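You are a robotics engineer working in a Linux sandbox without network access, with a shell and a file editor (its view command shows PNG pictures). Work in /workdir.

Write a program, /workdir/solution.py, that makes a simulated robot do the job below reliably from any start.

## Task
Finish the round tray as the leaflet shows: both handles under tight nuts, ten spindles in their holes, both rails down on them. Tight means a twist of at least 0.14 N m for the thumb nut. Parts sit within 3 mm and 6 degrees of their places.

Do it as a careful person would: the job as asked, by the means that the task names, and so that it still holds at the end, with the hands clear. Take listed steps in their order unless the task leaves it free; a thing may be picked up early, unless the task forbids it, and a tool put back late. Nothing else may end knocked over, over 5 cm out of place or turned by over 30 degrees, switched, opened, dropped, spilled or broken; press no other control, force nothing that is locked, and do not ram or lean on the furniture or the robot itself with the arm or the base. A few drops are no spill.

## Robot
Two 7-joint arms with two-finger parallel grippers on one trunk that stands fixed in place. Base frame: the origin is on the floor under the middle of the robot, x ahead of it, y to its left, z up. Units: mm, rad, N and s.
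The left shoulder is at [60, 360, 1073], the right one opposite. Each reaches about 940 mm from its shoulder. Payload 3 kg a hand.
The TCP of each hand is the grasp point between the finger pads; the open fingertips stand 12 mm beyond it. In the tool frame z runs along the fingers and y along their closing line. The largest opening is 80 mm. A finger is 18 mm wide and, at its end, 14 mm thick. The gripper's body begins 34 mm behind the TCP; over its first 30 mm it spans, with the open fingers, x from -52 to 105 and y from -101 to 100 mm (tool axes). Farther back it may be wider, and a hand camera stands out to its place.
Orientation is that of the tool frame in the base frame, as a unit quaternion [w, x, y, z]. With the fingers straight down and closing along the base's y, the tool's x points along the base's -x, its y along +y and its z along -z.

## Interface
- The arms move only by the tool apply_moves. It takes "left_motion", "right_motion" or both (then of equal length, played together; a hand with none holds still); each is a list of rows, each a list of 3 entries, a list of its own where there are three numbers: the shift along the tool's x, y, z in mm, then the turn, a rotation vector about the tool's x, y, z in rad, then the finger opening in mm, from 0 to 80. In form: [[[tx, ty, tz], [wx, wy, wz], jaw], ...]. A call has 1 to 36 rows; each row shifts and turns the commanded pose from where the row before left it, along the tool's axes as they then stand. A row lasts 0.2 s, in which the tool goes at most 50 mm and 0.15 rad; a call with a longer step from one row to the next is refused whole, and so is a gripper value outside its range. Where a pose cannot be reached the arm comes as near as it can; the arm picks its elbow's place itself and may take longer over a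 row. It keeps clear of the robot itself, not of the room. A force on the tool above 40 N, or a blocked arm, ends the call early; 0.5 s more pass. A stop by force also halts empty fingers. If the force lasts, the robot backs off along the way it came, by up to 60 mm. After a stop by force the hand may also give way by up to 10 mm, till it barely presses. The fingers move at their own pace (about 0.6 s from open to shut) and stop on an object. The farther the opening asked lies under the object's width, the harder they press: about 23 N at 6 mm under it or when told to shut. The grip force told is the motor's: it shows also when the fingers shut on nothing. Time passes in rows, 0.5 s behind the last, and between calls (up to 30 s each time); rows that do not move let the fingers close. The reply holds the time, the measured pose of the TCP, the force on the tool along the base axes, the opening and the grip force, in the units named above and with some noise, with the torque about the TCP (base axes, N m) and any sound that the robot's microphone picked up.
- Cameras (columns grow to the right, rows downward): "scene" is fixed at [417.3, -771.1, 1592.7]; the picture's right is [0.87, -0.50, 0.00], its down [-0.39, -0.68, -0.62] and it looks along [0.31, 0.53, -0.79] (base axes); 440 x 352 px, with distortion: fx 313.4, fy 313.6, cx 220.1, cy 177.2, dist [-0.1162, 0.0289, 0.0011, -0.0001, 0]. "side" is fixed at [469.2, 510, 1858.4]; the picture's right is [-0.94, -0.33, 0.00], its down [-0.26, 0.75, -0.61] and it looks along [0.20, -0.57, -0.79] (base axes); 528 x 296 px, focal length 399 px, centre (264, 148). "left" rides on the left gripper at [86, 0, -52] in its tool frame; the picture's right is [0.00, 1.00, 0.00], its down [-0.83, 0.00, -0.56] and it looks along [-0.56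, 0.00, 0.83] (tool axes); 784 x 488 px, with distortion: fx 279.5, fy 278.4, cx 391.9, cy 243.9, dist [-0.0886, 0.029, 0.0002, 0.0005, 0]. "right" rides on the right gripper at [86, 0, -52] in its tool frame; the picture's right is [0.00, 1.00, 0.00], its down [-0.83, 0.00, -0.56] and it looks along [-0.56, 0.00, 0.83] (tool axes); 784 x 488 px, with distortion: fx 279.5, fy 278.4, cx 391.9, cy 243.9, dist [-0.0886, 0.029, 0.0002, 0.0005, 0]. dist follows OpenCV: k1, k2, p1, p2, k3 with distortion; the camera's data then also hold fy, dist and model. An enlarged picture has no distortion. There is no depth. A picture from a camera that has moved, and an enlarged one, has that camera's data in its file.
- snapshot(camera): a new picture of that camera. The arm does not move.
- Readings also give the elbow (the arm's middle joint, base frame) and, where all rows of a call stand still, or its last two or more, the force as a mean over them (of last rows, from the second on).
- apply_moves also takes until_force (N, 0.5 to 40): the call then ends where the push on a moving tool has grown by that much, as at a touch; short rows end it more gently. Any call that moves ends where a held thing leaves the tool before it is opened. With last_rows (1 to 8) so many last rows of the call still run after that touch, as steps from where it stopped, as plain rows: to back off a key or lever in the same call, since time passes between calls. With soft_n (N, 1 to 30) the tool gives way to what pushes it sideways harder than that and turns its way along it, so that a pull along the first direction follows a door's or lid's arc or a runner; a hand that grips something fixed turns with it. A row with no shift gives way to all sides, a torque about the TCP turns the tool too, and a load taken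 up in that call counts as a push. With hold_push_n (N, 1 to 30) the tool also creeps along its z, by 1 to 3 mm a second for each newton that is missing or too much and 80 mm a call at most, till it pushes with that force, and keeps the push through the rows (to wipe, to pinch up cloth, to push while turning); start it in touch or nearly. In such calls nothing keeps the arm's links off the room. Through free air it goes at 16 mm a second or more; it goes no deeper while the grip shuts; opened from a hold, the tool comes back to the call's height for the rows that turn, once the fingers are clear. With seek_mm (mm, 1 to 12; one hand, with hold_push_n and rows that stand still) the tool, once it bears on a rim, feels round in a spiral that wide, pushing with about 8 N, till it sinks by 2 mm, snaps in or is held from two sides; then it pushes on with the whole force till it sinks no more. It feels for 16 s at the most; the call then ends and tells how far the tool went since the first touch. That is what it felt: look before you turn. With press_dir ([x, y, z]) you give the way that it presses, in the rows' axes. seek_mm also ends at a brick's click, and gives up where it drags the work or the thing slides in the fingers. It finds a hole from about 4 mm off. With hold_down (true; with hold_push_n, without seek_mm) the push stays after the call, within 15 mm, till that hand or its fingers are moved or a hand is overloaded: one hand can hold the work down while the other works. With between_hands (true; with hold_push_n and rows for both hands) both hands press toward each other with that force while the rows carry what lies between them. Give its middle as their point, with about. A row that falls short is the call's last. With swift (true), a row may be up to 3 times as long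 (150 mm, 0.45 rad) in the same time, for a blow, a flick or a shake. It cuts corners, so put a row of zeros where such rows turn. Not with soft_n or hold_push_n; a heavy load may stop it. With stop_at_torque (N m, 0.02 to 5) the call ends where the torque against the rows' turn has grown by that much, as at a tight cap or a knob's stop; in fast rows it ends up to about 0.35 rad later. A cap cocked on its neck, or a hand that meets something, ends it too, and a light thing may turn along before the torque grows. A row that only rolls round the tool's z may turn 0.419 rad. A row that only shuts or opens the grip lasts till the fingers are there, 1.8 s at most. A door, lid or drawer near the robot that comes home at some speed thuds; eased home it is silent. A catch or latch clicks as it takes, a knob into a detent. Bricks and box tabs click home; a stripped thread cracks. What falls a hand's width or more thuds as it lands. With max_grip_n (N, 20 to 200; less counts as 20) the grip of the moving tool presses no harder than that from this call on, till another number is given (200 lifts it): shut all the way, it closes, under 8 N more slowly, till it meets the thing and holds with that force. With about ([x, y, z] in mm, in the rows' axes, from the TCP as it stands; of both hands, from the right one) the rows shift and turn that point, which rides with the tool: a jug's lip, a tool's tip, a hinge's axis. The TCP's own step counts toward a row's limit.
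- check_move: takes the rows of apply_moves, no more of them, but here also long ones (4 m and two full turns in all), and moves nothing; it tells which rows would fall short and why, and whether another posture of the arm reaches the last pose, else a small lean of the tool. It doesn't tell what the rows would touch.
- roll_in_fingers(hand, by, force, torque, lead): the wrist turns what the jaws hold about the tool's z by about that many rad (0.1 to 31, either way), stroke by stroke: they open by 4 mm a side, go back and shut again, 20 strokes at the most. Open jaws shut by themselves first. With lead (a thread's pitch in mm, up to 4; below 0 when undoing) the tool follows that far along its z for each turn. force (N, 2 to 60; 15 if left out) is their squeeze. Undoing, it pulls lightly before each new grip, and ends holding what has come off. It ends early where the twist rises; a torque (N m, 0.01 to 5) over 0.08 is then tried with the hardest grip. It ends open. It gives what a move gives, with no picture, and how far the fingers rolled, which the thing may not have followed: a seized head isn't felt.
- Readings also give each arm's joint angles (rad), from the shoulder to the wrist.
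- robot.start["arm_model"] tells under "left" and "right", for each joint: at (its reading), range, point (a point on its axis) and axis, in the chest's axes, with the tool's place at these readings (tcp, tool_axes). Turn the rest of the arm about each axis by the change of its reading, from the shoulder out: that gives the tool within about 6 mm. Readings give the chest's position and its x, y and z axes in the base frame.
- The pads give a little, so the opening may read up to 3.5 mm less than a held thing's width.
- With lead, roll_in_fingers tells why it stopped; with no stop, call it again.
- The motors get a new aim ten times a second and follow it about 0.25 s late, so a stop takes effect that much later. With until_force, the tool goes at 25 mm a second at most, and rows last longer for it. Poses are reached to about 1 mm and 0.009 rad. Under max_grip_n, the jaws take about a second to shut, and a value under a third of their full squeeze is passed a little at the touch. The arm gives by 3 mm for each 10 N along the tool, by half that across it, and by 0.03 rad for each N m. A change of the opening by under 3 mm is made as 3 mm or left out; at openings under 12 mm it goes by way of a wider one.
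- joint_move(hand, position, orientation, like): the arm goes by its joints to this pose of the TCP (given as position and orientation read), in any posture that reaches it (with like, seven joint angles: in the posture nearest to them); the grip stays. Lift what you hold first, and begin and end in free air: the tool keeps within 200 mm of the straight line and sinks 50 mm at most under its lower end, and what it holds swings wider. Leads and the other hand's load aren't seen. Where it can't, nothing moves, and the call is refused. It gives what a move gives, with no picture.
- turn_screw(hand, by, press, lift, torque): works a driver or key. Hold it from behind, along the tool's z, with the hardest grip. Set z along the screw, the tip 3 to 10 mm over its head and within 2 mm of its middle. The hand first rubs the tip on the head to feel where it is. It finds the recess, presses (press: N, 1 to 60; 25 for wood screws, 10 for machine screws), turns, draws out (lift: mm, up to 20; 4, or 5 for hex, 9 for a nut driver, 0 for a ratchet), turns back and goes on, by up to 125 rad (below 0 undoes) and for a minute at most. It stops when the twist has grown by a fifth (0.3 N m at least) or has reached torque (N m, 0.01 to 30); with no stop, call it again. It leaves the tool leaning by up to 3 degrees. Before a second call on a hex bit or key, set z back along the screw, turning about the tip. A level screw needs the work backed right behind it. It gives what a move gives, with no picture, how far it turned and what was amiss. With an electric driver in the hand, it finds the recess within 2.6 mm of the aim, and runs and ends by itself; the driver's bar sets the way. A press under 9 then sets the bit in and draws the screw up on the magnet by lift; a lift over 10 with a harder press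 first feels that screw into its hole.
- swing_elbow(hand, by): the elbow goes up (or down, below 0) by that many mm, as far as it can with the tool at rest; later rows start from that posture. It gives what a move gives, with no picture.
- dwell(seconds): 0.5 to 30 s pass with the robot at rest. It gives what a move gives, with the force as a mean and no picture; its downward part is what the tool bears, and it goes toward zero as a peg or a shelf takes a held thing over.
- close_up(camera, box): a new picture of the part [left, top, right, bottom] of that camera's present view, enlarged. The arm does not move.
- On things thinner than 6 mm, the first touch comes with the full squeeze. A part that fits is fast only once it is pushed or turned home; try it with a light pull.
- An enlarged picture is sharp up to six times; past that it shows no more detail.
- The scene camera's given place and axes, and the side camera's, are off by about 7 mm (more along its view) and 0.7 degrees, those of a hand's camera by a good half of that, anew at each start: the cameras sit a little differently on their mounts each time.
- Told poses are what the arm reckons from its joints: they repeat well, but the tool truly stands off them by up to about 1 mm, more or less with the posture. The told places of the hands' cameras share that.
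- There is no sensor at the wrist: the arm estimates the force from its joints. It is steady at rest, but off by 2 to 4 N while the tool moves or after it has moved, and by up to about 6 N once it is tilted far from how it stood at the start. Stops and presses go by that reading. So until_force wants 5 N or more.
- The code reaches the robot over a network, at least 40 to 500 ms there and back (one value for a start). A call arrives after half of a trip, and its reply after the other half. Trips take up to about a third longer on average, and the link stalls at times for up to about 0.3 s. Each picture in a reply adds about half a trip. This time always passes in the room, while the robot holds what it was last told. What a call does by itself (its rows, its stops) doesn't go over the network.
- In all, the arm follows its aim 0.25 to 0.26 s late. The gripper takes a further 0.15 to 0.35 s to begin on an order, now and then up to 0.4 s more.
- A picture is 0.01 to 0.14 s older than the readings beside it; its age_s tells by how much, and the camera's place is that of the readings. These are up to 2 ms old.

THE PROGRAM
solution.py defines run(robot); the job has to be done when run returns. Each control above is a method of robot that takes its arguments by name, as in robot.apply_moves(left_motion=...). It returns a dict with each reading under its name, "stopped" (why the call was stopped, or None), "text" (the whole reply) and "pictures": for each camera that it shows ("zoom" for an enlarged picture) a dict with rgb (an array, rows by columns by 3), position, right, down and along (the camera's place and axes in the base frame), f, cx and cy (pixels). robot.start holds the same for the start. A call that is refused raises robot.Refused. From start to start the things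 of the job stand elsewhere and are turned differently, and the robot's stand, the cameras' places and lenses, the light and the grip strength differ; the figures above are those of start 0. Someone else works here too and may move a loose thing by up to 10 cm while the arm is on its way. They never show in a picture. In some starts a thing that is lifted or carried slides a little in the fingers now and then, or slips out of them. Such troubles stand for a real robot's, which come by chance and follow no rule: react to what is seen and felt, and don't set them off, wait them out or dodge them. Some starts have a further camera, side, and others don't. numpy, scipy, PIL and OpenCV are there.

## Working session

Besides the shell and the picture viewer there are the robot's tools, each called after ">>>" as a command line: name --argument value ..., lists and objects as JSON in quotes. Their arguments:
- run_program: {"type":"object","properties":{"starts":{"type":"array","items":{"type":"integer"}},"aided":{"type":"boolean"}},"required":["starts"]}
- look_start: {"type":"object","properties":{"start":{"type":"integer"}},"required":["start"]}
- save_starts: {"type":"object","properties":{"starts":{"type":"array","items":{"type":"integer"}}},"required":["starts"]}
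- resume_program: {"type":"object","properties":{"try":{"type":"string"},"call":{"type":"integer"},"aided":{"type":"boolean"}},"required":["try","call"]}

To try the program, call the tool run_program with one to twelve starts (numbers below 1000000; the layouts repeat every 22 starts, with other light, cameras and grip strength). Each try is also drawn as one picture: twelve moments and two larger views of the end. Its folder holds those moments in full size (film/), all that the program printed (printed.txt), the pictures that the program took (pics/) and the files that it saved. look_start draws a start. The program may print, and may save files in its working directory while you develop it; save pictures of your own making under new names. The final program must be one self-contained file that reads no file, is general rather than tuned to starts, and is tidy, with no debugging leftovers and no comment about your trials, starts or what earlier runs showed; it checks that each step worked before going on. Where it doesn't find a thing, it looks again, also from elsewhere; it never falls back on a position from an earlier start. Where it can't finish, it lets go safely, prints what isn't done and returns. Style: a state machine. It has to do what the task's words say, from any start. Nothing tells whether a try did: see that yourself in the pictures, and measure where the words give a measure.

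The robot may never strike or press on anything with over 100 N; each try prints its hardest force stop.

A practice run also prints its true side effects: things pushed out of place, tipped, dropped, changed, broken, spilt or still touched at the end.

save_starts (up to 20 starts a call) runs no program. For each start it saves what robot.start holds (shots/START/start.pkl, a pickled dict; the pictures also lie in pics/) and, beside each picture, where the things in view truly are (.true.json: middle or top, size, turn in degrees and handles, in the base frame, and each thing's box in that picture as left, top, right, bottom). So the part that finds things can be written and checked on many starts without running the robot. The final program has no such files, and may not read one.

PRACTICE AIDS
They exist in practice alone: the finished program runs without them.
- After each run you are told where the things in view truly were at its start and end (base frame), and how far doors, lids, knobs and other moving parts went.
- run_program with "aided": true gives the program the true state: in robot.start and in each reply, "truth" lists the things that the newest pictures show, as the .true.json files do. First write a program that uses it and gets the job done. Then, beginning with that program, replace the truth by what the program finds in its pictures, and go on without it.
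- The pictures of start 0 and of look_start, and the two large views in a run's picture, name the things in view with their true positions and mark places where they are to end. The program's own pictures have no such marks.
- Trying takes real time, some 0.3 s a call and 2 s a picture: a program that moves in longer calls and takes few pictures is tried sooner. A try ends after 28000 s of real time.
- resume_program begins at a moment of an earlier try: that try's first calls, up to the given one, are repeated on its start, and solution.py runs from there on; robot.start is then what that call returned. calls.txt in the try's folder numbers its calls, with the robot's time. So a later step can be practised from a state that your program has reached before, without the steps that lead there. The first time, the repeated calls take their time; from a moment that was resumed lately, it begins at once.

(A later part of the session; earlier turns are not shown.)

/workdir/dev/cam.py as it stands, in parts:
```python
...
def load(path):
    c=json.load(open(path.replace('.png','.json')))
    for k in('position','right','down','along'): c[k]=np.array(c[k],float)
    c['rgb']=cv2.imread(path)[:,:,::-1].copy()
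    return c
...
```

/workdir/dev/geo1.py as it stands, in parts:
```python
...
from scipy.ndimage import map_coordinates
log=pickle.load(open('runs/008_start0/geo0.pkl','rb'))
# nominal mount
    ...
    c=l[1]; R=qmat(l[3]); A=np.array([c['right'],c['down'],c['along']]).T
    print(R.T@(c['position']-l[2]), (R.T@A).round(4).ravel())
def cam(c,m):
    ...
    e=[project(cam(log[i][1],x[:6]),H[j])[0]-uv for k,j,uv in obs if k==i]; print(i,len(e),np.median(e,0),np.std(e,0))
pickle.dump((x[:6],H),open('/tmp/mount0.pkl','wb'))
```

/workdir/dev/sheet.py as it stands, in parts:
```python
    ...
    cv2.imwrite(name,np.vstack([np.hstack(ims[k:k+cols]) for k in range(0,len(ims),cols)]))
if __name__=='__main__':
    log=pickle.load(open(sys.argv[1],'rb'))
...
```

View /tmp/a.png

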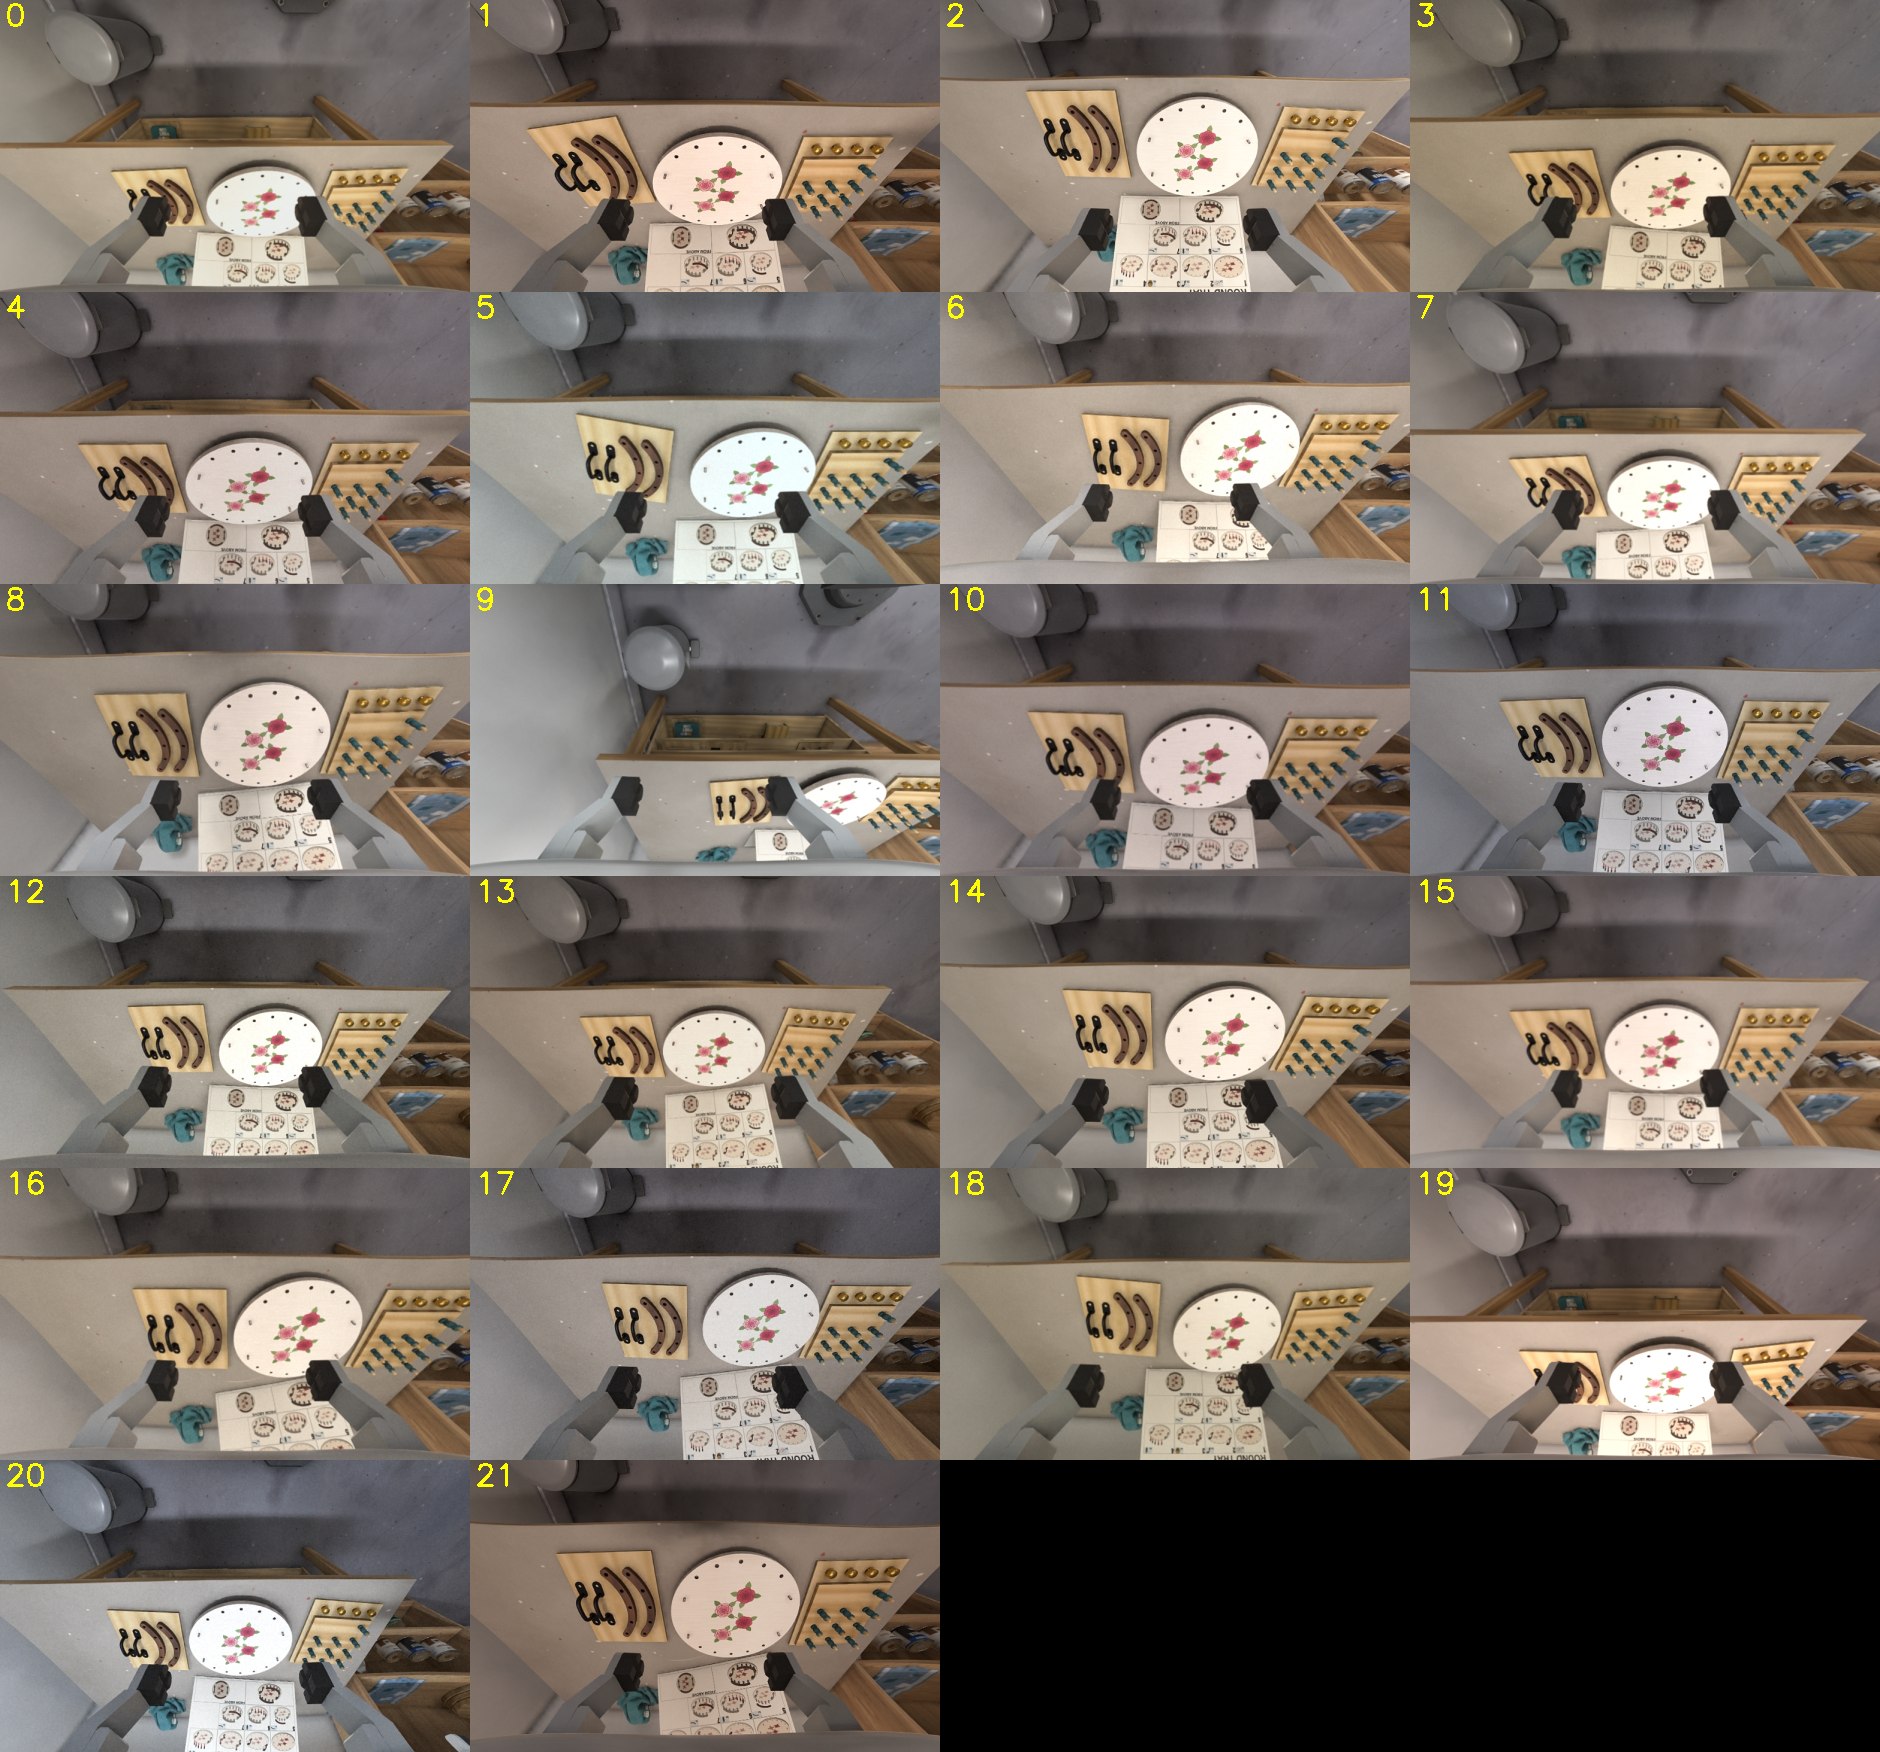

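```bash
cd /workdir; cat > dev/vis.py <<'E'
import numpy as np, cv2
from scipy.spatial.transform import Rotation
from scipy.optimize import least_squares

def pose(rot=None, pos=(0, 0, 0)):
    out = np.eye(4)
    if rot is not None:
        out[:3, :3] = rot
    out[:3, 3] = pos
    return out

def turn(vector):
    return Rotation.from_rotvec(vector).as_matrix()

def flat(x, y, z, yaw=0.0):
    return pose(turn([0, 0, yaw]), (x, y, z))

def nudge(six):
    return pose(turn(six[3:]), six[:3])

def carry(frame, points):
    return np.asarray(points, float) @ frame[:3, :3].T + frame[:3, 3]

inv = np.linalg.inv
CAMERA = pose(turn([0, -np.arcsin(0.5626), 0]) @ turn([0, 0, np.pi / 2]), (86.5, 0, -52.15))

def ring(radius, z=0.0, count=32, centre=(0, 0)):
    a = np.arange(count) * 2 * np.pi / count
    return np.column_stack([centre[0] + radius * np.cos(a), centre[1] + radius * np.sin(a), np.full(count, float(z))])

def block(xs, ys, zs):
    return np.array([(x, y, z) for x in xs for y in ys for z in zs], float)

DARK, TEAL, BRASS, PIN, PALE = (-.33, -.34, -.33), (-1, .4, 0), (.35, 0, -1), (.6, 0, -1), (.33, .34, .33)

class Shape:
    def __init__(self, solids=(), rims=()):
        self.solids, self.rims = list(solids), list(rims)

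def turned(profile, tone):
    return [(np.vstack([ring(r0, z0), ring(r1, z1)]), tone) for (r0, z0), (r1, z1) in zip(profile, profile[1:])]

def finger_blocks(opening):
    half = opening / 2
    out = []
    for side in (1, -1):
        out.append(block((-10, 10), (side * (half - .3), side * (half + 15)), (-11, 11.5)))
        out.append(np.vstack([block((-10, 10), (side * (half + 6), side * (half + 16)), (-8,)),
                              block((-12, 12), (side * (half + 12), side * (half + 28)), (-28, -45))]))
    return out

class View:
    def __init__(self, picture, mount, opening=80.0):
        u, _, vt = np.linalg.svd(np.column_stack([picture[k] for k in ('right', 'down', 'along')]))
        self.told = pose(u @ vt, picture['position'])
        self.tool = self.told @ inv(CAMERA)
        self.remount(mount)
        self.focal = np.array([picture['f'], picture.get('fy', picture['f'])])
        self.centre = np.array([picture['cx'], picture['cy']])
        self.dist = np.array(picture.get('dist', np.zeros(5)), float)
        self.rgb = np.asarray(picture['rgb'], np.float32)
        self.opening = opening

    def remount(self, mount):
        self.frame = self.told @ nudge(mount)
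        self.inward = inv(self.frame)

    def project(self, points):
        p = carry(self.inward, points)
        x, y = (p[..., k] / np.maximum(p[..., 2], 1.0) for k in (0, 1))
        k1, k2, p1, p2, k3 = self.dist
        r2 = np.minimum(x * x + y * y, 4.0)
        gain = 1 + r2 * (k1 + r2 * (k2 + r2 * k3))
        bent = np.stack([x * gain + 2 * p1 * x * y + p2 * (r2 + 2 * x * x),
                         y * gain + 2 * p2 * x * y + p1 * (r2 + 2 * y * y)], -1)
        return bent * self.focal + self.centre

    def on_level(self, pixels, z):
        matrix = np.array([[self.focal[0], 0, self.centre[0]], [0, self.focal[1], self.centre[1]], [0, 0, 1]])
        flat_ = cv2.undistortPointsIter(np.asarray(pixels, float).reshape(-1, 1, 2), matrix, self.dist, None, None, (3, 40, 1e-8)).reshape(-1, 2)
        rays = np.column_stack([flat_, np.ones(len(flat_))]) @ self.frame[:3, :3].T
        eye = self.frame[:3, 3]
        return eye + rays * ((z - eye[2]) / np.minimum(rays[:, 2:], -1e-3))

    def sample(self, pixels):
        p = pixels.astype(np.float32)
        return cv2.remap(self.rgb, p[..., 0], p[..., 1], cv2.INTER_CUBIC, borderMode=cv2.BORDER_REPLICATE)

    def inside(self, pixels, margin=3):
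        size = np.array(self.rgb.shape[1::-1])
        return ((pixels >= margin) & (pixels < size - margin)).all(-1)

    def fingers(self):
        return [carry(self.tool, b) for b in finger_blocks(self.opening)]

def hull(pixels):
    order = cv2.convexHull(pixels.astype(np.float32), returnPoints=False).ravel()
    corners = pixels[order]
    sides = np.roll(corners, -1, 0) - corners
    lengths = np.maximum(np.linalg.norm(sides, axis=1), 1e-9)
    return order, corners, np.column_stack([sides[:, 1], -sides[:, 0]]) / lengths[:, None], lengths

def covered(pixels, outline, margin):
    _, corners, normals, _ = outline
    return (pixels @ normals.T - (corners * normals).sum(1)).max(1) < margin

def contour(view, shape, where, hiders=(), spacing=4.0):
    """Points of the shape that lie on its outline in the view, with the outline's normals and tones."""
    hulls = [hull(view.project(carry(where, cloud))) for cloud, _ in shape.solids]
    points, normals, tones = [np.zeros((0, 3))], [np.zeros((0, 2))], [np.zeros((0, 3))]
    for (cloud, tone), (order, _, outward, lengths) in zip(shape.solids, hulls):
        if tone is None:
            continue
        ends = np.cumsum(lengths)
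        marks = np.arange(spacing / 2, min(ends[-1], 4000), spacing)
        side = np.searchsorted(ends, marks)
        share = ((ends[side] - marks) / lengths[side])[:, None]
        points.append(cloud[order[side]] * share + cloud[np.roll(order, -1)[side]] * (1 - share))
        normals.append(outward[side])
        tones.append(np.tile(tone, (len(side), 1)))
    points, normals, tones = map(np.vstack, (points, normals, tones))
    beyond = view.project(carry(where, points)) + 0.7 * normals
    free = np.ones(len(points), bool)
    for outline in hulls:
        free &= ~covered(beyond, outline, 0)
    points, normals, tones = [points[free]], [normals[free]], [tones[free]]
    for loop, tone in shape.rims:
        pixels = view.project(carry(where, loop))
        along = np.roll(pixels, -1, 0) - np.roll(pixels, 1, 0)
        outward = np.column_stack([along[:, 1], -along[:, 0]]) / np.maximum(np.linalg.norm(along, axis=1), 1e-9)[:, None]
        outward *= np.sign(((pixels - pixels.mean(0)) * outward).sum())
        points.append(loop), normals.append(outward), tones.append(np.tile(tone, (len(loop), 1)))
    points, normals, tones = map(np.vstack, (points, normals, tones))
    pixels = view.project(carry(where, points))
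    keep = view.inside(pixels) & (carry(view.inward @ where, points)[:, 2] > 20)
    for cloud in [*view.fingers(), *hiders]:
        keep &= ~covered(pixels, hull(view.project(cloud)), 1.5)
    return points[keep], normals[keep], tones[keep]

def edges(view, pixels, normals, tones, reach):
    """How far along each normal the edge lies at which the tone falls off, and whether there is one."""
    step = max(0.4, reach / 16)
    half = int(np.ceil(reach / step)) + 3
    offsets = np.arange(-half, half + 1) * step
    across = normals[:, ::-1] * (1, -1)
    lines = pixels[:, None] + offsets[None, :, None] * normals[:, None]
    colour = sum(view.sample(lines + shift * across[:, None]) for shift in (-1, 0, 1)) / 3
    level = (colour * tones[:, None]).sum(2)
    fall = (level[:, :-4] + level[:, 1:-3] - level[:, 3:-1] - level[:, 4:]) / (6 * step)
    offsets = offsets[2:-2]
    peak = (fall[:, 1:-1] >= fall[:, :-2]) & (fall[:, 1:-1] > fall[:, 2:])
    merit = peak * fall[:, 1:-1] * (1 - 0.5 * (offsets[1:-1] / (reach + step)) ** 2)
    best, rows = merit.argmax(1) + 1, np.arange(len(pixels))
    before, top, after = (fall[rows, best + k] for k in (-1, 0, 1))
    found = merit.max(1) > 0.6 + 0.012 * colour.mean(2).max(1)
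    return offsets[best] + step * np.clip(0.5 * (before - after) / np.minimum(before - 2 * top + after, -1e-6), -1, 1), found

def fit(views, shape, guess, spread, reach=3.0, hiders=(), in_hand=False):
    """Moves the guess, within its spread (3 mm, 3 rad in its own axes), till the shape's outline lies on the edges.

    Returns the pose and the share of the outline that the pictures bear out."""
    spread = np.maximum(np.asarray(spread, float), 1e-6)
    change, share = np.zeros(6), 0.0
    for span in np.geomspace(reach, 0.6, 6).tolist() + [0.6]:
        seen = []
        for view in views:
            base = view.tool @ guess if in_hand else guess
            where = base @ nudge(change)
            points, normals, tones = contour(view, shape, where, hiders)
            if len(points) < 6:
                continue
            scale = view.focal[0] / np.median(carry(view.inward @ where, points)[:, 2])
            pixels = view.project(carry(where, points))
            width = max(span * scale, 1.5)
            offsets, found = edges(view, pixels, normals, tones, width)
            seen.append((view, base, points, normals, (pixels * normals).sum(1) + offsets, found, width))
        if not seen:
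            return guess, 0.0
        found, width = np.concatenate([s[5] for s in seen]), np.concatenate([np.full(len(s[5]), s[6]) for s in seen])

        def misses(six):
            return np.concatenate([(v.project(carry(base @ nudge(six), p)) * n).sum(1) - at for v, base, p, n, at, _, _ in seen])
        miss = misses(change)
        slope = np.column_stack([(misses(change + 1e-4 * unit) - miss) / 1e-4 for unit in np.eye(6)])
        step = np.zeros(6)
        for softness in (1.0, 0.5, 0.3, 0.3):
            weight = found / (1 + ((miss + slope @ step) / (softness * width)) ** 2) ** 2 / (0.8 * width) ** 2
            step = np.linalg.solve(slope.T @ (slope * weight[:, None]) + np.diag(spread ** -2.0),
                                   -slope.T @ (weight * miss) - change / spread ** 2)
        change = change + step
        share = float(np.mean(found & (abs(miss + slope @ step) < 0.6 * width)))
    return guess @ nudge(change), share

def draw(view, shape, where, img=None, up=2, hiders=(), col=(0, 255, 0)):
    if img is None:
        img = cv2.resize(view.rgb[:, :, ::-1].astype(np.uint8), None, fx=up, fy=up, interpolation=cv2.INTER_CUBIC)
    p, n, t = contour(view, shape, where, hiders)
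    if len(p):
        for u, v in (view.project(carry(where, p)) + 0.5) * up - 0.5:
            cv2.circle(img, (int(u * 16), int(v * 16)), 16, col, -1, cv2.LINE_AA, 4)
    return img
E
cat > dev/geo2.py <<'E'
import sys,pickle; sys.path.insert(0,'dev')
from vis import *
np.set_printoptions(precision=2,suppress=True,linewidth=200)
log=pickle.load(open('runs/008_start0/geo0.pkl','rb'))
mount,H=pickle.load(open('/tmp/mount0.pkl','rb'))
V=[View(l[1],mount,l[4]) for l in log]
print(CAMERA)
def shapefit(views,make,p0,where,free,its=8,reach=2.0):
    p=np.array(p0,float); ch=np.zeros(6); free=np.array(free,bool)
    for span in np.geomspace(reach,0.5,its):
        rows=[]
        sh=make(p); allp=lambda s:np.vstack([c for c,_ in s.solids]+[c for c,_ in s.rims])
        A0=allp(sh); dA=[(allp(make(p+1e-3*e))-A0)/1e-3 for e in np.eye(len(p))]
        J=[];r=[];W=[]
        for v in views:
            w=where@nudge(ch); P,n,t=contour(v,sh,w,spacing=2.0)
            if len(P)<5: continue
            sc=v.focal[0]/np.median(carry(v.inward@w,P)[:,2]); px=v.project(carry(w,P)); wd=max(span*sc,1.5)
            o,f=edges(v,px,n,t,wd)
            near=np.linalg.norm(P[:,None]-A0[None],axis=2).argmin(1)
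            cols=[((v.project(carry(w,P+1e-3*d[near]))-px)*n).sum(1)/1e-3 for d in dA]
            cols+=[((v.project(carry(where@nudge(ch+1e-4*e),P))-px)*n).sum(1)/1e-4 for e in np.eye(6)[free]]
            J.append(np.array(cols).T/sc); r.append(o/sc); W.append(f/(1+(o/wd/0.5)**2)**2)
        J=np.vstack(J);r=np.concatenate(r);W=np.concatenate(W)
        s=np.linalg.solve(J.T@(J*W[:,None])+0.3*np.eye(J.shape[1]),J.T@(W*r))
        p+=s[:len(p)]; ch[free]+=s[len(p):]
    w=where@nudge(ch)
    print('params',p,'pose',w[:3,3],np.degrees(Rotation.from_matrix(w[:3,:3]).as_rotvec()),'rms',np.sqrt((W*r*r).sum()/W.sum()),W.mean())
    return p,w
ANG=np.radians([-40,-20,0,20,40,140,160,180,200,220])
def tray(p): return Shape(rims=[(ring(p[1],0,24,(p[0]*np.cos(a),p[0]*np.sin(a))),DARK) for a in ANG]+[(ring(p[2],0,200),PALE)])
def spindle(p):
    rp,rc,hc,rn,zn,rb,zb,rm,hb,hp,ch=p
    up=[(rm,0),(rb,zb),(rn,zn),(rc,hb-hc),(rc,hb)]
    pr=[(r,-z) for r,z in up[:0:-1]]+up
    return Shape(turned(pr,TEAL)+turned([(rp,hb),(rp,hb+hp-ch),(rp-ch,hb+hp)],(0.0,0.0,0.0)))
def nut(p):
    rc,hc,r,z1,z2,rt,zt=p
    return Shape(turned([(rc,0),(rc,hc),(r,z1),(r,z2),(rt,zt)],BRASS))
def handle(p):
    xe,re,w,x0,x1,t,xl,rb,zb,rc=p
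    sol=[];rims=[]
    for s in (1,-1):
        sol.append((np.vstack([ring(w,z,32,(s*x,0)) for z in (0,t) for x in (x0,x1)]),DARK))
        rims.append((ring(re,t,24,(s*xe,0)),PALE))
    path=[(xl,t,0)]+[(xl-rc+rc*np.cos(a),zb-rc+rc*np.sin(a),a) for a in np.linspace(0,np.pi/2,6)]
    path+=[(-x,z,np.pi-a) for x,z,a in path[::-1]]
    hoops=[carry(pose(turn([0,-a,0]),(x,0,z)),ring(rb,0,20)) for x,z,a in path]
    sol+=[(np.vstack(h),DARK) for h in zip(hoops,hoops[1:])]
    return Shape(sol,rims)
def rail(p):
    R,w,h,rh,ae=p
    A=np.radians(np.linspace(-ae,ae,21)); at=lambda a,r=R:(r*np.cos(a)-R,r*np.sin(a))
    sec=[np.array([(*at(a,R+s*w),z) for s in(-1,1) for z in (0,h)]) for a in A]
    sol=[(np.vstack(s),DARK) for s in zip(sec,sec[1:])]+[(np.vstack([ring(w,z,32,at(a)) for z in (0,h)]),DARK) for a in A[[0,-1]]]
    return Shape(sol,[(ring(rh,h,24,at(a)),DARK) for a in ANG[:5]])
if __name__=='__main__':
    p,T=shapefit(V[:11],tray,[143.3,4.3,160],flat(757.6,-255.7,759,0.055),[1,1,1,0,0,1])
    p,_=shapefit([V[39]],lambda q:Shape(rims=[(ring(q[0],0,64),DARK)]),[4.3],T@flat(-143.3,0,0),[1,1,0,0,0,0])
    im=draw(V[39],tray([143.3,4.3,160]),T,up=1)
    p,w=shapefit([V[27],V[26],V[24],V[25]],spindle,[4,8,4,5.5,10,7.5,4,7.7,17,11,1],flat(707.5,108,759),[1,1,1,0,0,0],12)
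    a=draw(V[27],spindle(p),w,up=1)
    p,w=shapefit([V[29],V[28],V[24],V[25]],nut,[7,5,10,7,18,4,21],flat(654,117,730),[1,1,0,0,0,0],12)
    b=draw(V[29],nut(p),w,up=1)
    p,w=shapefit([V[i] for i in (13,16,19,22)],handle,[58,3.5,11,36,58.5,3,34,5,34,14],flat(767.5,-600,730,0.07),[1,1,1,0,0,1],12)
    c=draw(V[13],handle(p),w,up=1); d=draw(V[22],handle(p),w,up=1)
    p,w=shapefit([V[i] for i in (11,12,14,15,17,18,20,21)],rail,[143.3,11,14,4.5,41],flat(759,-475.5,730,0.07+np.pi/2),[1,1,1,0,0,1],12,3)
    e=draw(V[12],rail(p),w,up=1)
    cv2.imwrite('/tmp/a.png',np.vstack([np.hstack([im,a]),np.hstack([b,c]),np.hstack([d,e])]))
E
python3 dev/geo2.py
```

```text
[[  0.    -0.83  -0.56  86.5 ]
 [  1.     0.     0.     0.  ]
 [  0.    -0.56   0.83 -52.15]
 [  0.     0.     0.     1.  ]]
params [143.16   4.05 160.02] pose [ 757.69 -255.68  759.31] [0.   0.   3.18] rms 0.20374371983049586 0.8390467685702808
params [4.32] pose [ 614.77 -263.74  759.31] [0.   0.   3.18] rms 0.06958902725867863 0.8504801389786796
params [ 4.    7.95  4.96  6.45 10.35  7.83  3.69  7.99 17.   11.    1.  ] pose [707.29 108.96 757.55] [0. 0. 0.] rms 0.11434448544464022 0.670689429451345
params [ 7.93  5.   10.15  7.3  16.06  6.46 19.42] pose [653.93 117.6  730.  ] [0. 0. 0.] rms 0.15474620994144175 0.63113906887515
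params [57.99  3.75 10.9  35.99 58.95  2.3  34.    5.02 33.13 19.24] pose [ 767.68 -600.05  729.25] [0.   0.   3.74] rms 0.1062266179524414 0.6741199710768042
params [142.96   9.86  12.13   4.68  41.97] pose [ 759.22 -474.4   729.86] [ 0.    0.   93.88] rms 0.1317306014569421 0.7327079485573842
```

View /tmp/a.png

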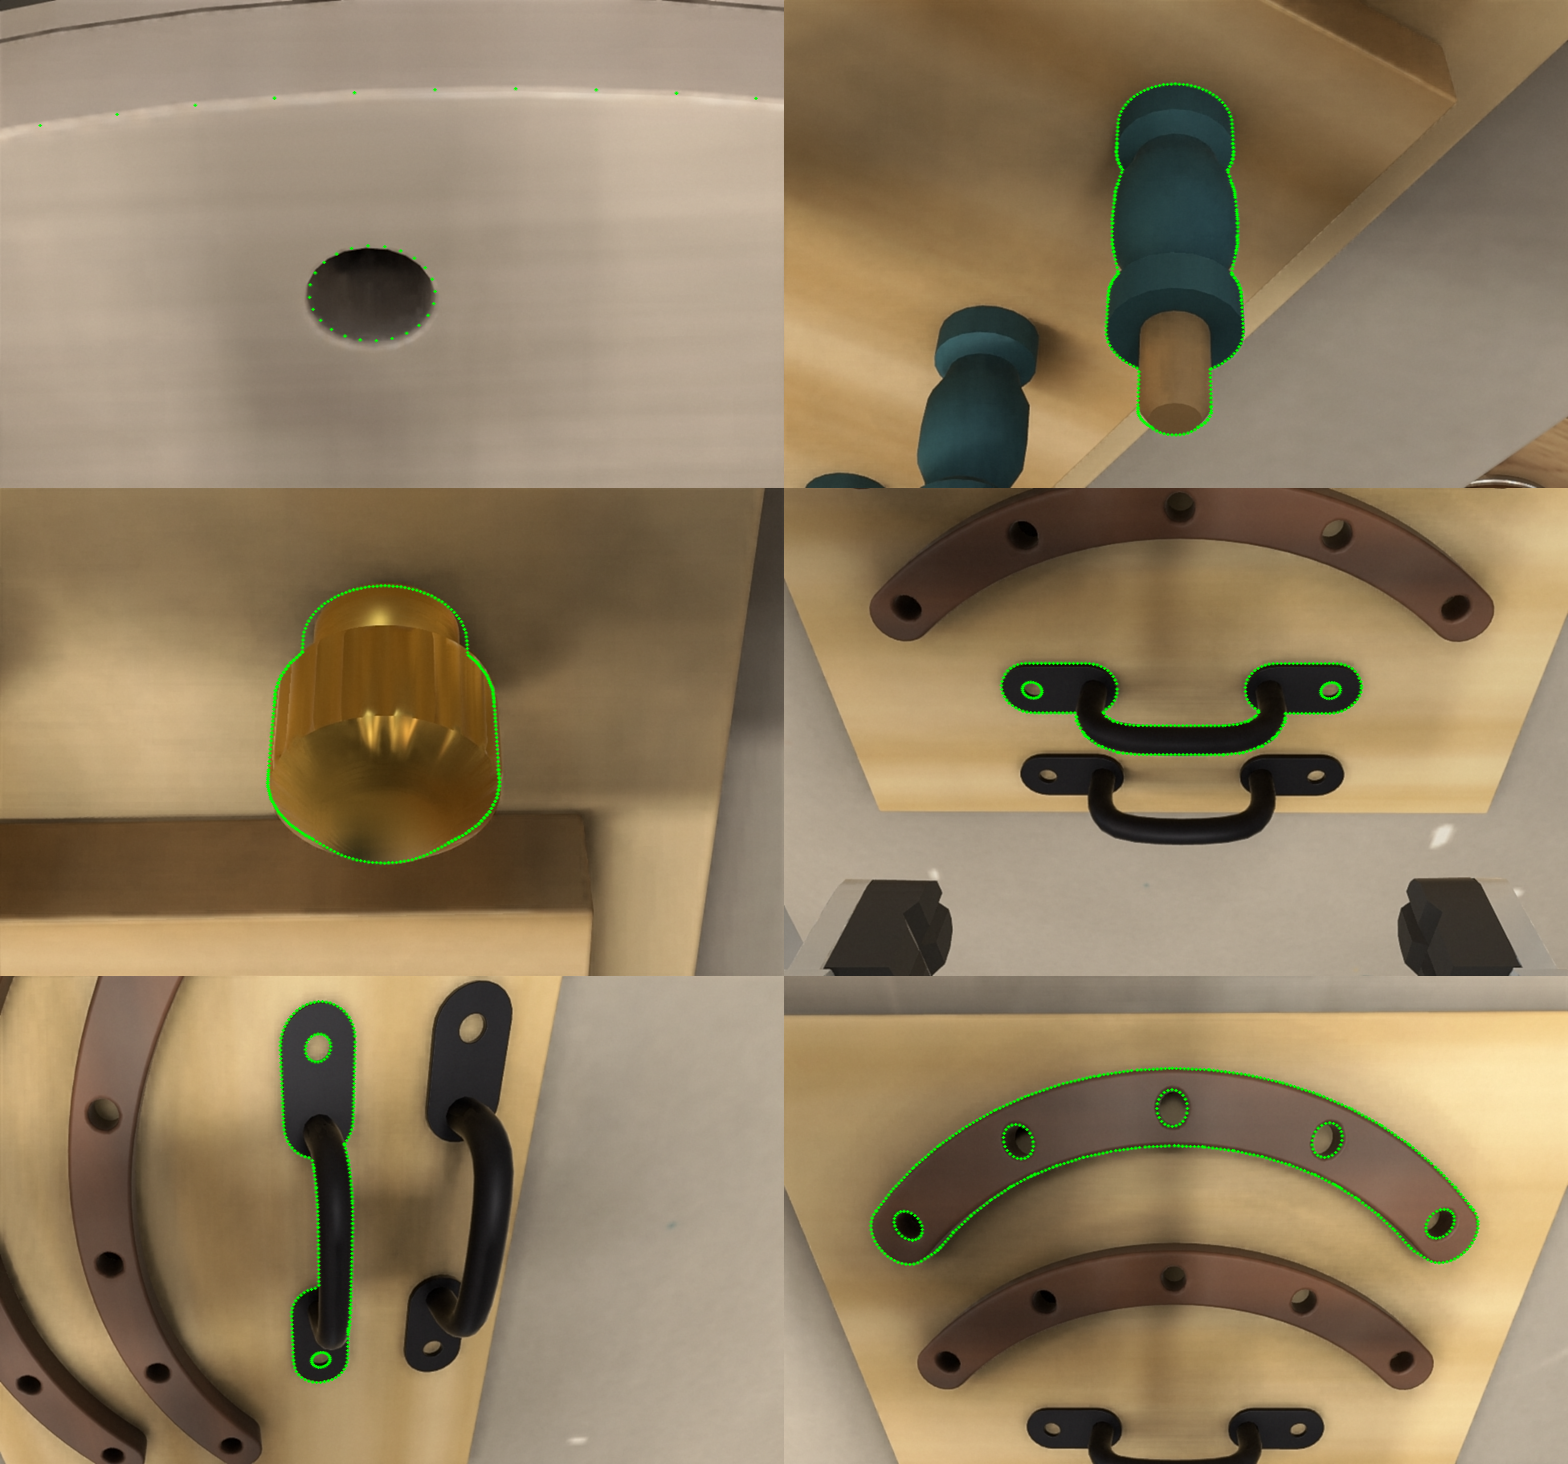

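```bash
cd /workdir; cat >> dev/geo2.py <<'E'
    def stud(p): return Shape(turned([(p[0],0),(p[0],p[1]-1),(p[0]-1,p[1])],DARK))
    for sx,sy in ((1,1),(1,-1),(-1,1),(-1,-1)):
        p,w=shapefit(V[:11]+[V[i] for i in (15,18,21,23,25,31)],stud,[3,15],T@flat(sx*58,sy*122,0),[1,1,0,0,0,0],10)
        print((inv(T)@w)[:3,3])
E
python3 dev/geo2.py | tail -8
cat > dev/shapes.py <<'E'
HOLE_RING = 143.0
HOLE_ANGLES = np.radians([-40, -20, 0, 20, 40, 140, 160, 180, 200, 220])
HOLES = np.column_stack([HOLE_RING * np.cos(HOLE_ANGLES), HOLE_RING * np.sin(HOLE_ANGLES), np.zeros(10)])
TRAY = Shape(rims=[(ring(4.25, 0, 24, h), DARK) for h in HOLES] + [(ring(160, 0, 200), PALE)])

def spindle_shape():
    half = [(8, 0), (7.8, 3.7), (6.45, 10.3), (7.95, 12), (7.95, 17)]
    pin = [(4, 17), (4, 27), (3, 28)]
    mirrored = [[(r, -z) for r, z in profile] for profile in (half, pin)]
    return Shape(turned(half, TEAL) + turned(mirrored[0], TEAL) + turned(pin, None) + turned(mirrored[1], PIN))

def handle_shape():
    solids = [(np.vstack([ring(10.9, z, 32, (side * x, 0)) for z in (0, 2.5) for x in (36, 59)]), DARK) for side in (1, -1)]
    path = [(34, 2.5, 0)] + [(15 + 19 * np.cos(a), 14.3 + 19 * np.sin(a), a) for a in np.linspace(0, np.pi / 2, 5)]
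    path += [(-x, z, np.pi - a) for x, z, a in path[::-1]]
    hoops = [carry(pose(turn([0, -a, 0]), (x, 0, z)), ring(5, 0, 16)) for x, z, a in path]
    solids += [(np.vstack(pair), DARK) for pair in zip(hoops, hoops[1:])]
    return Shape(solids, [(ring(3.75, 2.5, 24, (side * 58, 0)), PALE) for side in (1, -1)])

def rail_shape():
    def at(angle, radius=HOLE_RING):
        return radius * np.cos(angle) - HOLE_RING, radius * np.sin(angle)
    angles = np.radians(np.linspace(-42, 42, 17))
    cuts = [np.array([(*at(a, HOLE_RING + w), z) for w in (-9.9, 9.9) for z in (0.7, 13.3)]) for a in angles]
    solids = [(np.vstack(pair), DARK) for pair in zip(cuts, cuts[1:])]
    solids += [(np.vstack([ring(9.9, z, 32, at(a)) for z in (0.7, 13.3)]), DARK) for a in angles[[0, -1]]]
    return Shape(solids, [(ring(4.7, 13.5, 24, at(a)), DARK) for a in HOLE_ANGLES[:5]])

SPINDLE, HANDLE, RAIL = spindle_shape(), handle_shape(), rail_shape()
NUT = Shape(turned([(7, 0), (7, 4.5), (10, 7.5), (10, 17), (6.5, 20), (1, 21)], BRASS))
E
cat > dev/exp.py <<'E'
import pickle
np.set_printoptions(precision=2,suppress=True,linewidth=250)
R0=np.diag([-1.,1.,-1.])
def qmat(q): return Rotation.from_quat([q[1],q[2],q[3],q[0]]).as_matrix()
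def attitude(yaw,lean=(0,0)): return turn([lean[1],-lean[0],0])@turn([0,0,yaw])@R0
def rv(R): return Rotation.from_matrix(R[:3,:3]).as_rotvec()
def six(T): return np.r_[T[:3,3],np.degrees(rv(T))]
def split(R):
    z=R[:,2]; h=np.hypot(z[0],z[1]); lean=z[:2]/max(h,1e-9)*np.arctan2(h,-z[2])
    M=turn([lean[1],-lean[0],0]).T@R@R0; yaw=np.arctan2(M[1,0],M[0,0])
    return (yaw+2*np.pi if yaw<-2.0 else yaw),lean
class Arm:
    def __init__(s,robot,side):
        s.r=robot; s.side=side; s.ap=None; s.upd(robot.start); s.jaw=80. if s.w>70 else (s.w if s.g<3 else 0.)
        s.mount=np.zeros(6); s.n=0; s.log=[]
    @property
    def T(s): return pose(s.R,s.p)
    def upd(s,rep,sync=True):
        s.rep=rep
        s.p=np.array(rep[s.side+'_position'],float); s.R=qmat(rep[s.side+'_orientation'])
        s.f=np.array(rep[s.side+'_ft_force']); s.t=np.array(rep[s.side+'_ft_torque']); s.w=rep[s.side+'_width']
        s.q=np.array(rep[s.side+'_joint angles']); s.g=rep[s.side+'_grip_force']
        if sync or np.linalg.norm(s.ap-s.p)>2.5: s.ap=s.p.copy(); s.aR=s.R.copy()
        else: s.ap=(s.ap+s.p)/2; s.aR=s.aR@turn(rv(s.aR.T@s.R)/2)
    def say(s,tag,rep):
        extra=[l for l in rep['text'].split('\n') if not l.startswith(('left_','right_','chest','clock','right joints','left joints'))]
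        print(tag,'->',s.p,'yaw %.2f'%split(s.R)[0],'f',s.f,'t',s.t,'w',s.w,s.g,rep['stopped'],extra,rep['clock'])
    def go(s,p=None,yaw=None,lean=None,jaw=None,step=40,still=0,**kw):
        y0,l0=split(s.aR)
        p=s.ap if p is None else np.array(p,float)
        yaw=y0 if yaw is None else yaw; lean=l0 if lean is None else np.array(lean,float)
        if jaw is not None:s.jaw=jaw
        n=int(max(1,np.ceil(np.linalg.norm(p-s.ap)/step),np.ceil((abs(yaw-y0)+np.linalg.norm(lean-l0))/0.14)))
        rows=[];pc,Rc=s.ap,s.aR
        for i in range(1,n+1):
            t=i/n; pn=s.ap+(p-s.ap)*t; Rn=attitude(y0+(yaw-y0)*t,l0+(lean-l0)*t)
            rows.append([(Rc.T@(pn-pc)).tolist(),rv(Rc.T@Rn).tolist(),float(s.jaw)]); pc,Rc=pn,Rn
        rows+=[[[0,0,0],[0,0,0],float(s.jaw)]]*still
        for i in range(0,len(rows),36):
            rep=s.r.apply_moves(**{s.side+'_motion':rows[i:i+36]},**kw)
            if rep['stopped']: break
        s.ap,s.aR=pc,Rc
        s.upd(rep,sync=bool(rep['stopped']) or 'hold_push_n' in kw or 'soft_n' in kw)
        s.say(f'{s.side[0]} go {p} {kw or ""}',rep)
        return rep
    def goT(s,T,**kw):
        yaw,lean=split(T[:3,:3]); return s.go(T[:3,3],yaw,lean,**kw)
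    def settle(s,T,tol=0.45,n=4):
        for i in range(n):
            s.goT(T,still=2,step=10)
            if np.linalg.norm((s.p-T[:3,3])[:2])<tol: break
    def call(s,name,**kw):
        rep=getattr(s.r,name)(**kw); s.upd(rep); s.say(f'{name} {kw}',rep); return rep
    def keep(s,tag,p):
        s.log.append((tag,p,s.p.copy(),s.rep[s.side+'_orientation'],s.w)); pickle.dump(s.log,open(f'log_{s.side}.pkl','wb'))
        return View(p,s.mount,s.w)
    def look(s,tag=''):
        return s.keep(tag,s.r.snapshot(camera=s.side)['pictures'][s.side])
    def zoom(s,P,half_mm,tag=''):
        cam=s.T@CAMERA
        v=View(dict(position=cam[:3,3],right=cam[:3,0],down=cam[:3,1],along=cam[:3,2],f=279.5,fy=278.4,cx=391.9,cy=243.9,dist=[-0.0886,0.029,0.0002,0.0005,0],rgb=np.zeros((2,2,3))),s.mount)
        u,w=v.project(P); half=np.clip(half_mm*279.5/carry(v.inward,P)[2],41,240)
        u=np.clip(u,half*1.6,784-half*1.6); w=np.clip(w,half,488-half)
        return s.keep(tag,s.r.close_up(camera=s.side,box=[int(u-half*1.6),int(w-half),int(u+half*1.6),int(w+half)])['pictures']['zoom'])
    def show(s,v,*items):
        img=None
        for sh,w in items: img=draw(v,sh,w,img,up=1)
        cv2.imwrite(f'ov_{s.n:02d}.png',img); s.n+=1
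MOUNT0=np.array([3.0,-1.12,-0.85,*np.radians([-0.29,-0.48,0.21])])
def yaw_of(T): return np.arctan2(T[1,0],T[0,0])
E
cat > dev/p1.py <<'E'
def run(robot):
    R=Arm(robot,'right'); L=Arm(robot,'left'); R.mount=MOUNT0
    L.go([640,60,1000],0)
    R.go([640,-260,1000],0,still=3)
    L.go([640,60,1000],-1.57); L.go([640,40,1000],-1.57,(0,-0.9),still=3)
    L.look('hand'); L.zoom(R.p+[-20,0,40],110,'hand')
    L.go([640,60,1000],-1.57,(0,0)); L.go([400,420,1050],0)
    R.go([680,-260,930],0,still=3)
    v=R.look('tray'); T,sh=fit([v],TRAY,flat(757.6,-255.7,759,0.055),[3,3,2,0,0,.03]); print('tray',six(T),sh)
    R.go([757,-256,779],0,(0,0))
    R.go([757,-256,765],step=1,until_force=6)
    R.go(R.p+[-62,0,0],step=4,hold_push_n=10)
    R.go(R.p+[0,0,20])
    R.go([640,-260,930],0,(0,0),still=3)
    v=R.look('tray'); T,sh=fit([v],TRAY,flat(696,-255.7,759,0.055),[10,10,2,0,0,.1],reach=8); print('tray',six(T),sh); R.show(v,(TRAY,T))
    # handle
    R.go([767,-600,860],0,jaw=30,still=3)
    v=R.look('handle'); H,sh=fit([v],HANDLE,flat(767.5,-600,729.3,0.065),[3,3,1,0,0,.03]); print('handle',six(H),sh)
    G=pose(attitude(yaw_of(H)),carry(H,[0,0,34]))
    R.settle(flat(0,0,8)@G); R.goT(G,step=5,still=2); R.go(jaw=0,still=2)
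    hold=inv(R.T)@H; print('hold',six(hold))
    R.go(R.p+[0,0,60],step=15,still=2)
    R.go(carry(T,[0,122,70]),still=2)
    goal=T@flat(0,122,20)
    R.goT(goal@inv(hold),still=3)
    v=R.look('hover'); z=R.zoom(carry(R.T@hold,[-35,0,10]),45,'hover')
    hold2,sh=fit([v,z],HANDLE,hold,[2,2,1,.05,.05,.01],in_hand=True); print('hold2',six(hold2),six(inv(hold)@hold2),sh)
    T2,sh=fit([v],TRAY,T,[1,1,1,0,0,.01],hiders=[carry(v.tool@hold2,c) for c,_ in HANDLE.solids]); print('tray',six(T2),sh)
    R.show(v,(TRAY,T2),(HANDLE,v.tool@hold2)); R.show(z,(HANDLE,z.tool@hold2))
    R.settle(T2@flat(0,122,17)@inv(hold2))
    R.goT(T2@flat(0,122,-0.7)@inv(hold2),step=1,until_force=6,still=2)
    print('handle at',six(inv(T2)@R.T@hold2))
    R.look('down')
    R.go(jaw=30,still=1); R.go(R.p+[0,0,60],step=15,still=3); R.look('done')
    # nut
    R.go([640,-38,810],0,(0,0),still=3)
    z=R.zoom(np.array([657,-38,740]),30,'nut'); N,sh=fit([z],NUT,flat(657,-38,729.5),[3,3,.3,0,0,0],reach=4); print('nut',six(N),sh); R.show(z,(NUT,N))
    G=pose(attitude(0),carry(N,[0,0,17]))
    R.settle(flat(0,0,12)@G); R.goT(G,step=5,still=2); R.settle(G); R.go(jaw=0,still=2)
    hold=inv(R.T)@N; print('hold',six(hold))
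    R.go(R.p+[0,0,70],step=15,still=2)
    R.go(carry(T2,[-58,122,60]),yaw_of(T2))
    R.go(carry(T2,[-58,122,15+17+10]),still=3)
    v=R.look('hover'); z=R.zoom(R.p+[0,0,-15],25,'hover')
    hold2,sh=fit([z],NUT,hold,[2,2,.3,0.02,0.02,0],in_hand=True); print('hold2',six(hold2),six(inv(hold)@hold2),sh)
    T3,sh=fit([v],TRAY,T2,[1,1,1,0,0,.01]); print('tray',six(T3),sh)
    R.show(z,(NUT,z.tool@hold2))
    off=R.R@hold2[:3,3]
    R.settle(pose(attitude(yaw_of(T3)),carry(T3,[-58,122,17])-off))
    R.go(carry(T3,[-58,122,8])-off,step=0.8,until_force=5,still=2)
    print('nut at',carry(inv(T3),R.p+off))
    R.zoom(R.p+[0,0,-15],25,'on')
    R.call('roll_in_fingers',hand='right',by=0.7,lead=1.0)
    R.zoom(R.p+[0,0,-15],25,'rolled')
E
cat dev/vis.py dev/shapes.py dev/exp.py dev/p1.py > solution.py
cat > dev/ovs.py <<'E'
import cv2,glob,numpy as np,sys
fs=sorted(glob.glob(sys.argv[1])); cols=int(sys.argv[3]) if len(sys.argv)>3 else 2; s=float(sys.argv[4]) if len(sys.argv)>4 else 1
ims=[]
for f in fs:
    im=cv2.resize(cv2.imread(f),(int(784*s),int(488*s)),interpolation=cv2.INTER_AREA); cv2.putText(im,f.split('/')[-1][:-4],(5,20),0,0.6,(0,0,255),2); ims.append(im)
while len(ims)%cols: ims.append(ims[0]*0)
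cv2.imwrite(sys.argv[2],np.vstack([np.hstack(ims[k:k+cols]) for k in range(0,len(ims),cols)]))
E
```

```text
params [ 2.9  13.96] pose [ 808.59 -130.59  759.31] [0.   0.   3.18] rms 0.21168778355899864 0.736569062460572
[ 57.76 122.07   0.  ]
params [ 2.79 14.16] pose [ 821.97 -374.43  759.31] [0.   0.   3.18] rms 0.21778617908606537 0.6458526596751055
[  57.59 -122.14    0.  ]
params [ 2.77 13.68] pose [ 692.84 -136.88  759.31] [0.   0.   3.18] rms 0.23153647405792108 0.697065381927795
[-58.16 122.21   0.  ]
params [ 2.91 12.96] pose [ 706.17 -381.17  759.31] [0.   0.   3.18] rms 0.2061273331215828 0.6291045320285152
[ -58.41 -122.44    0.  ]
```

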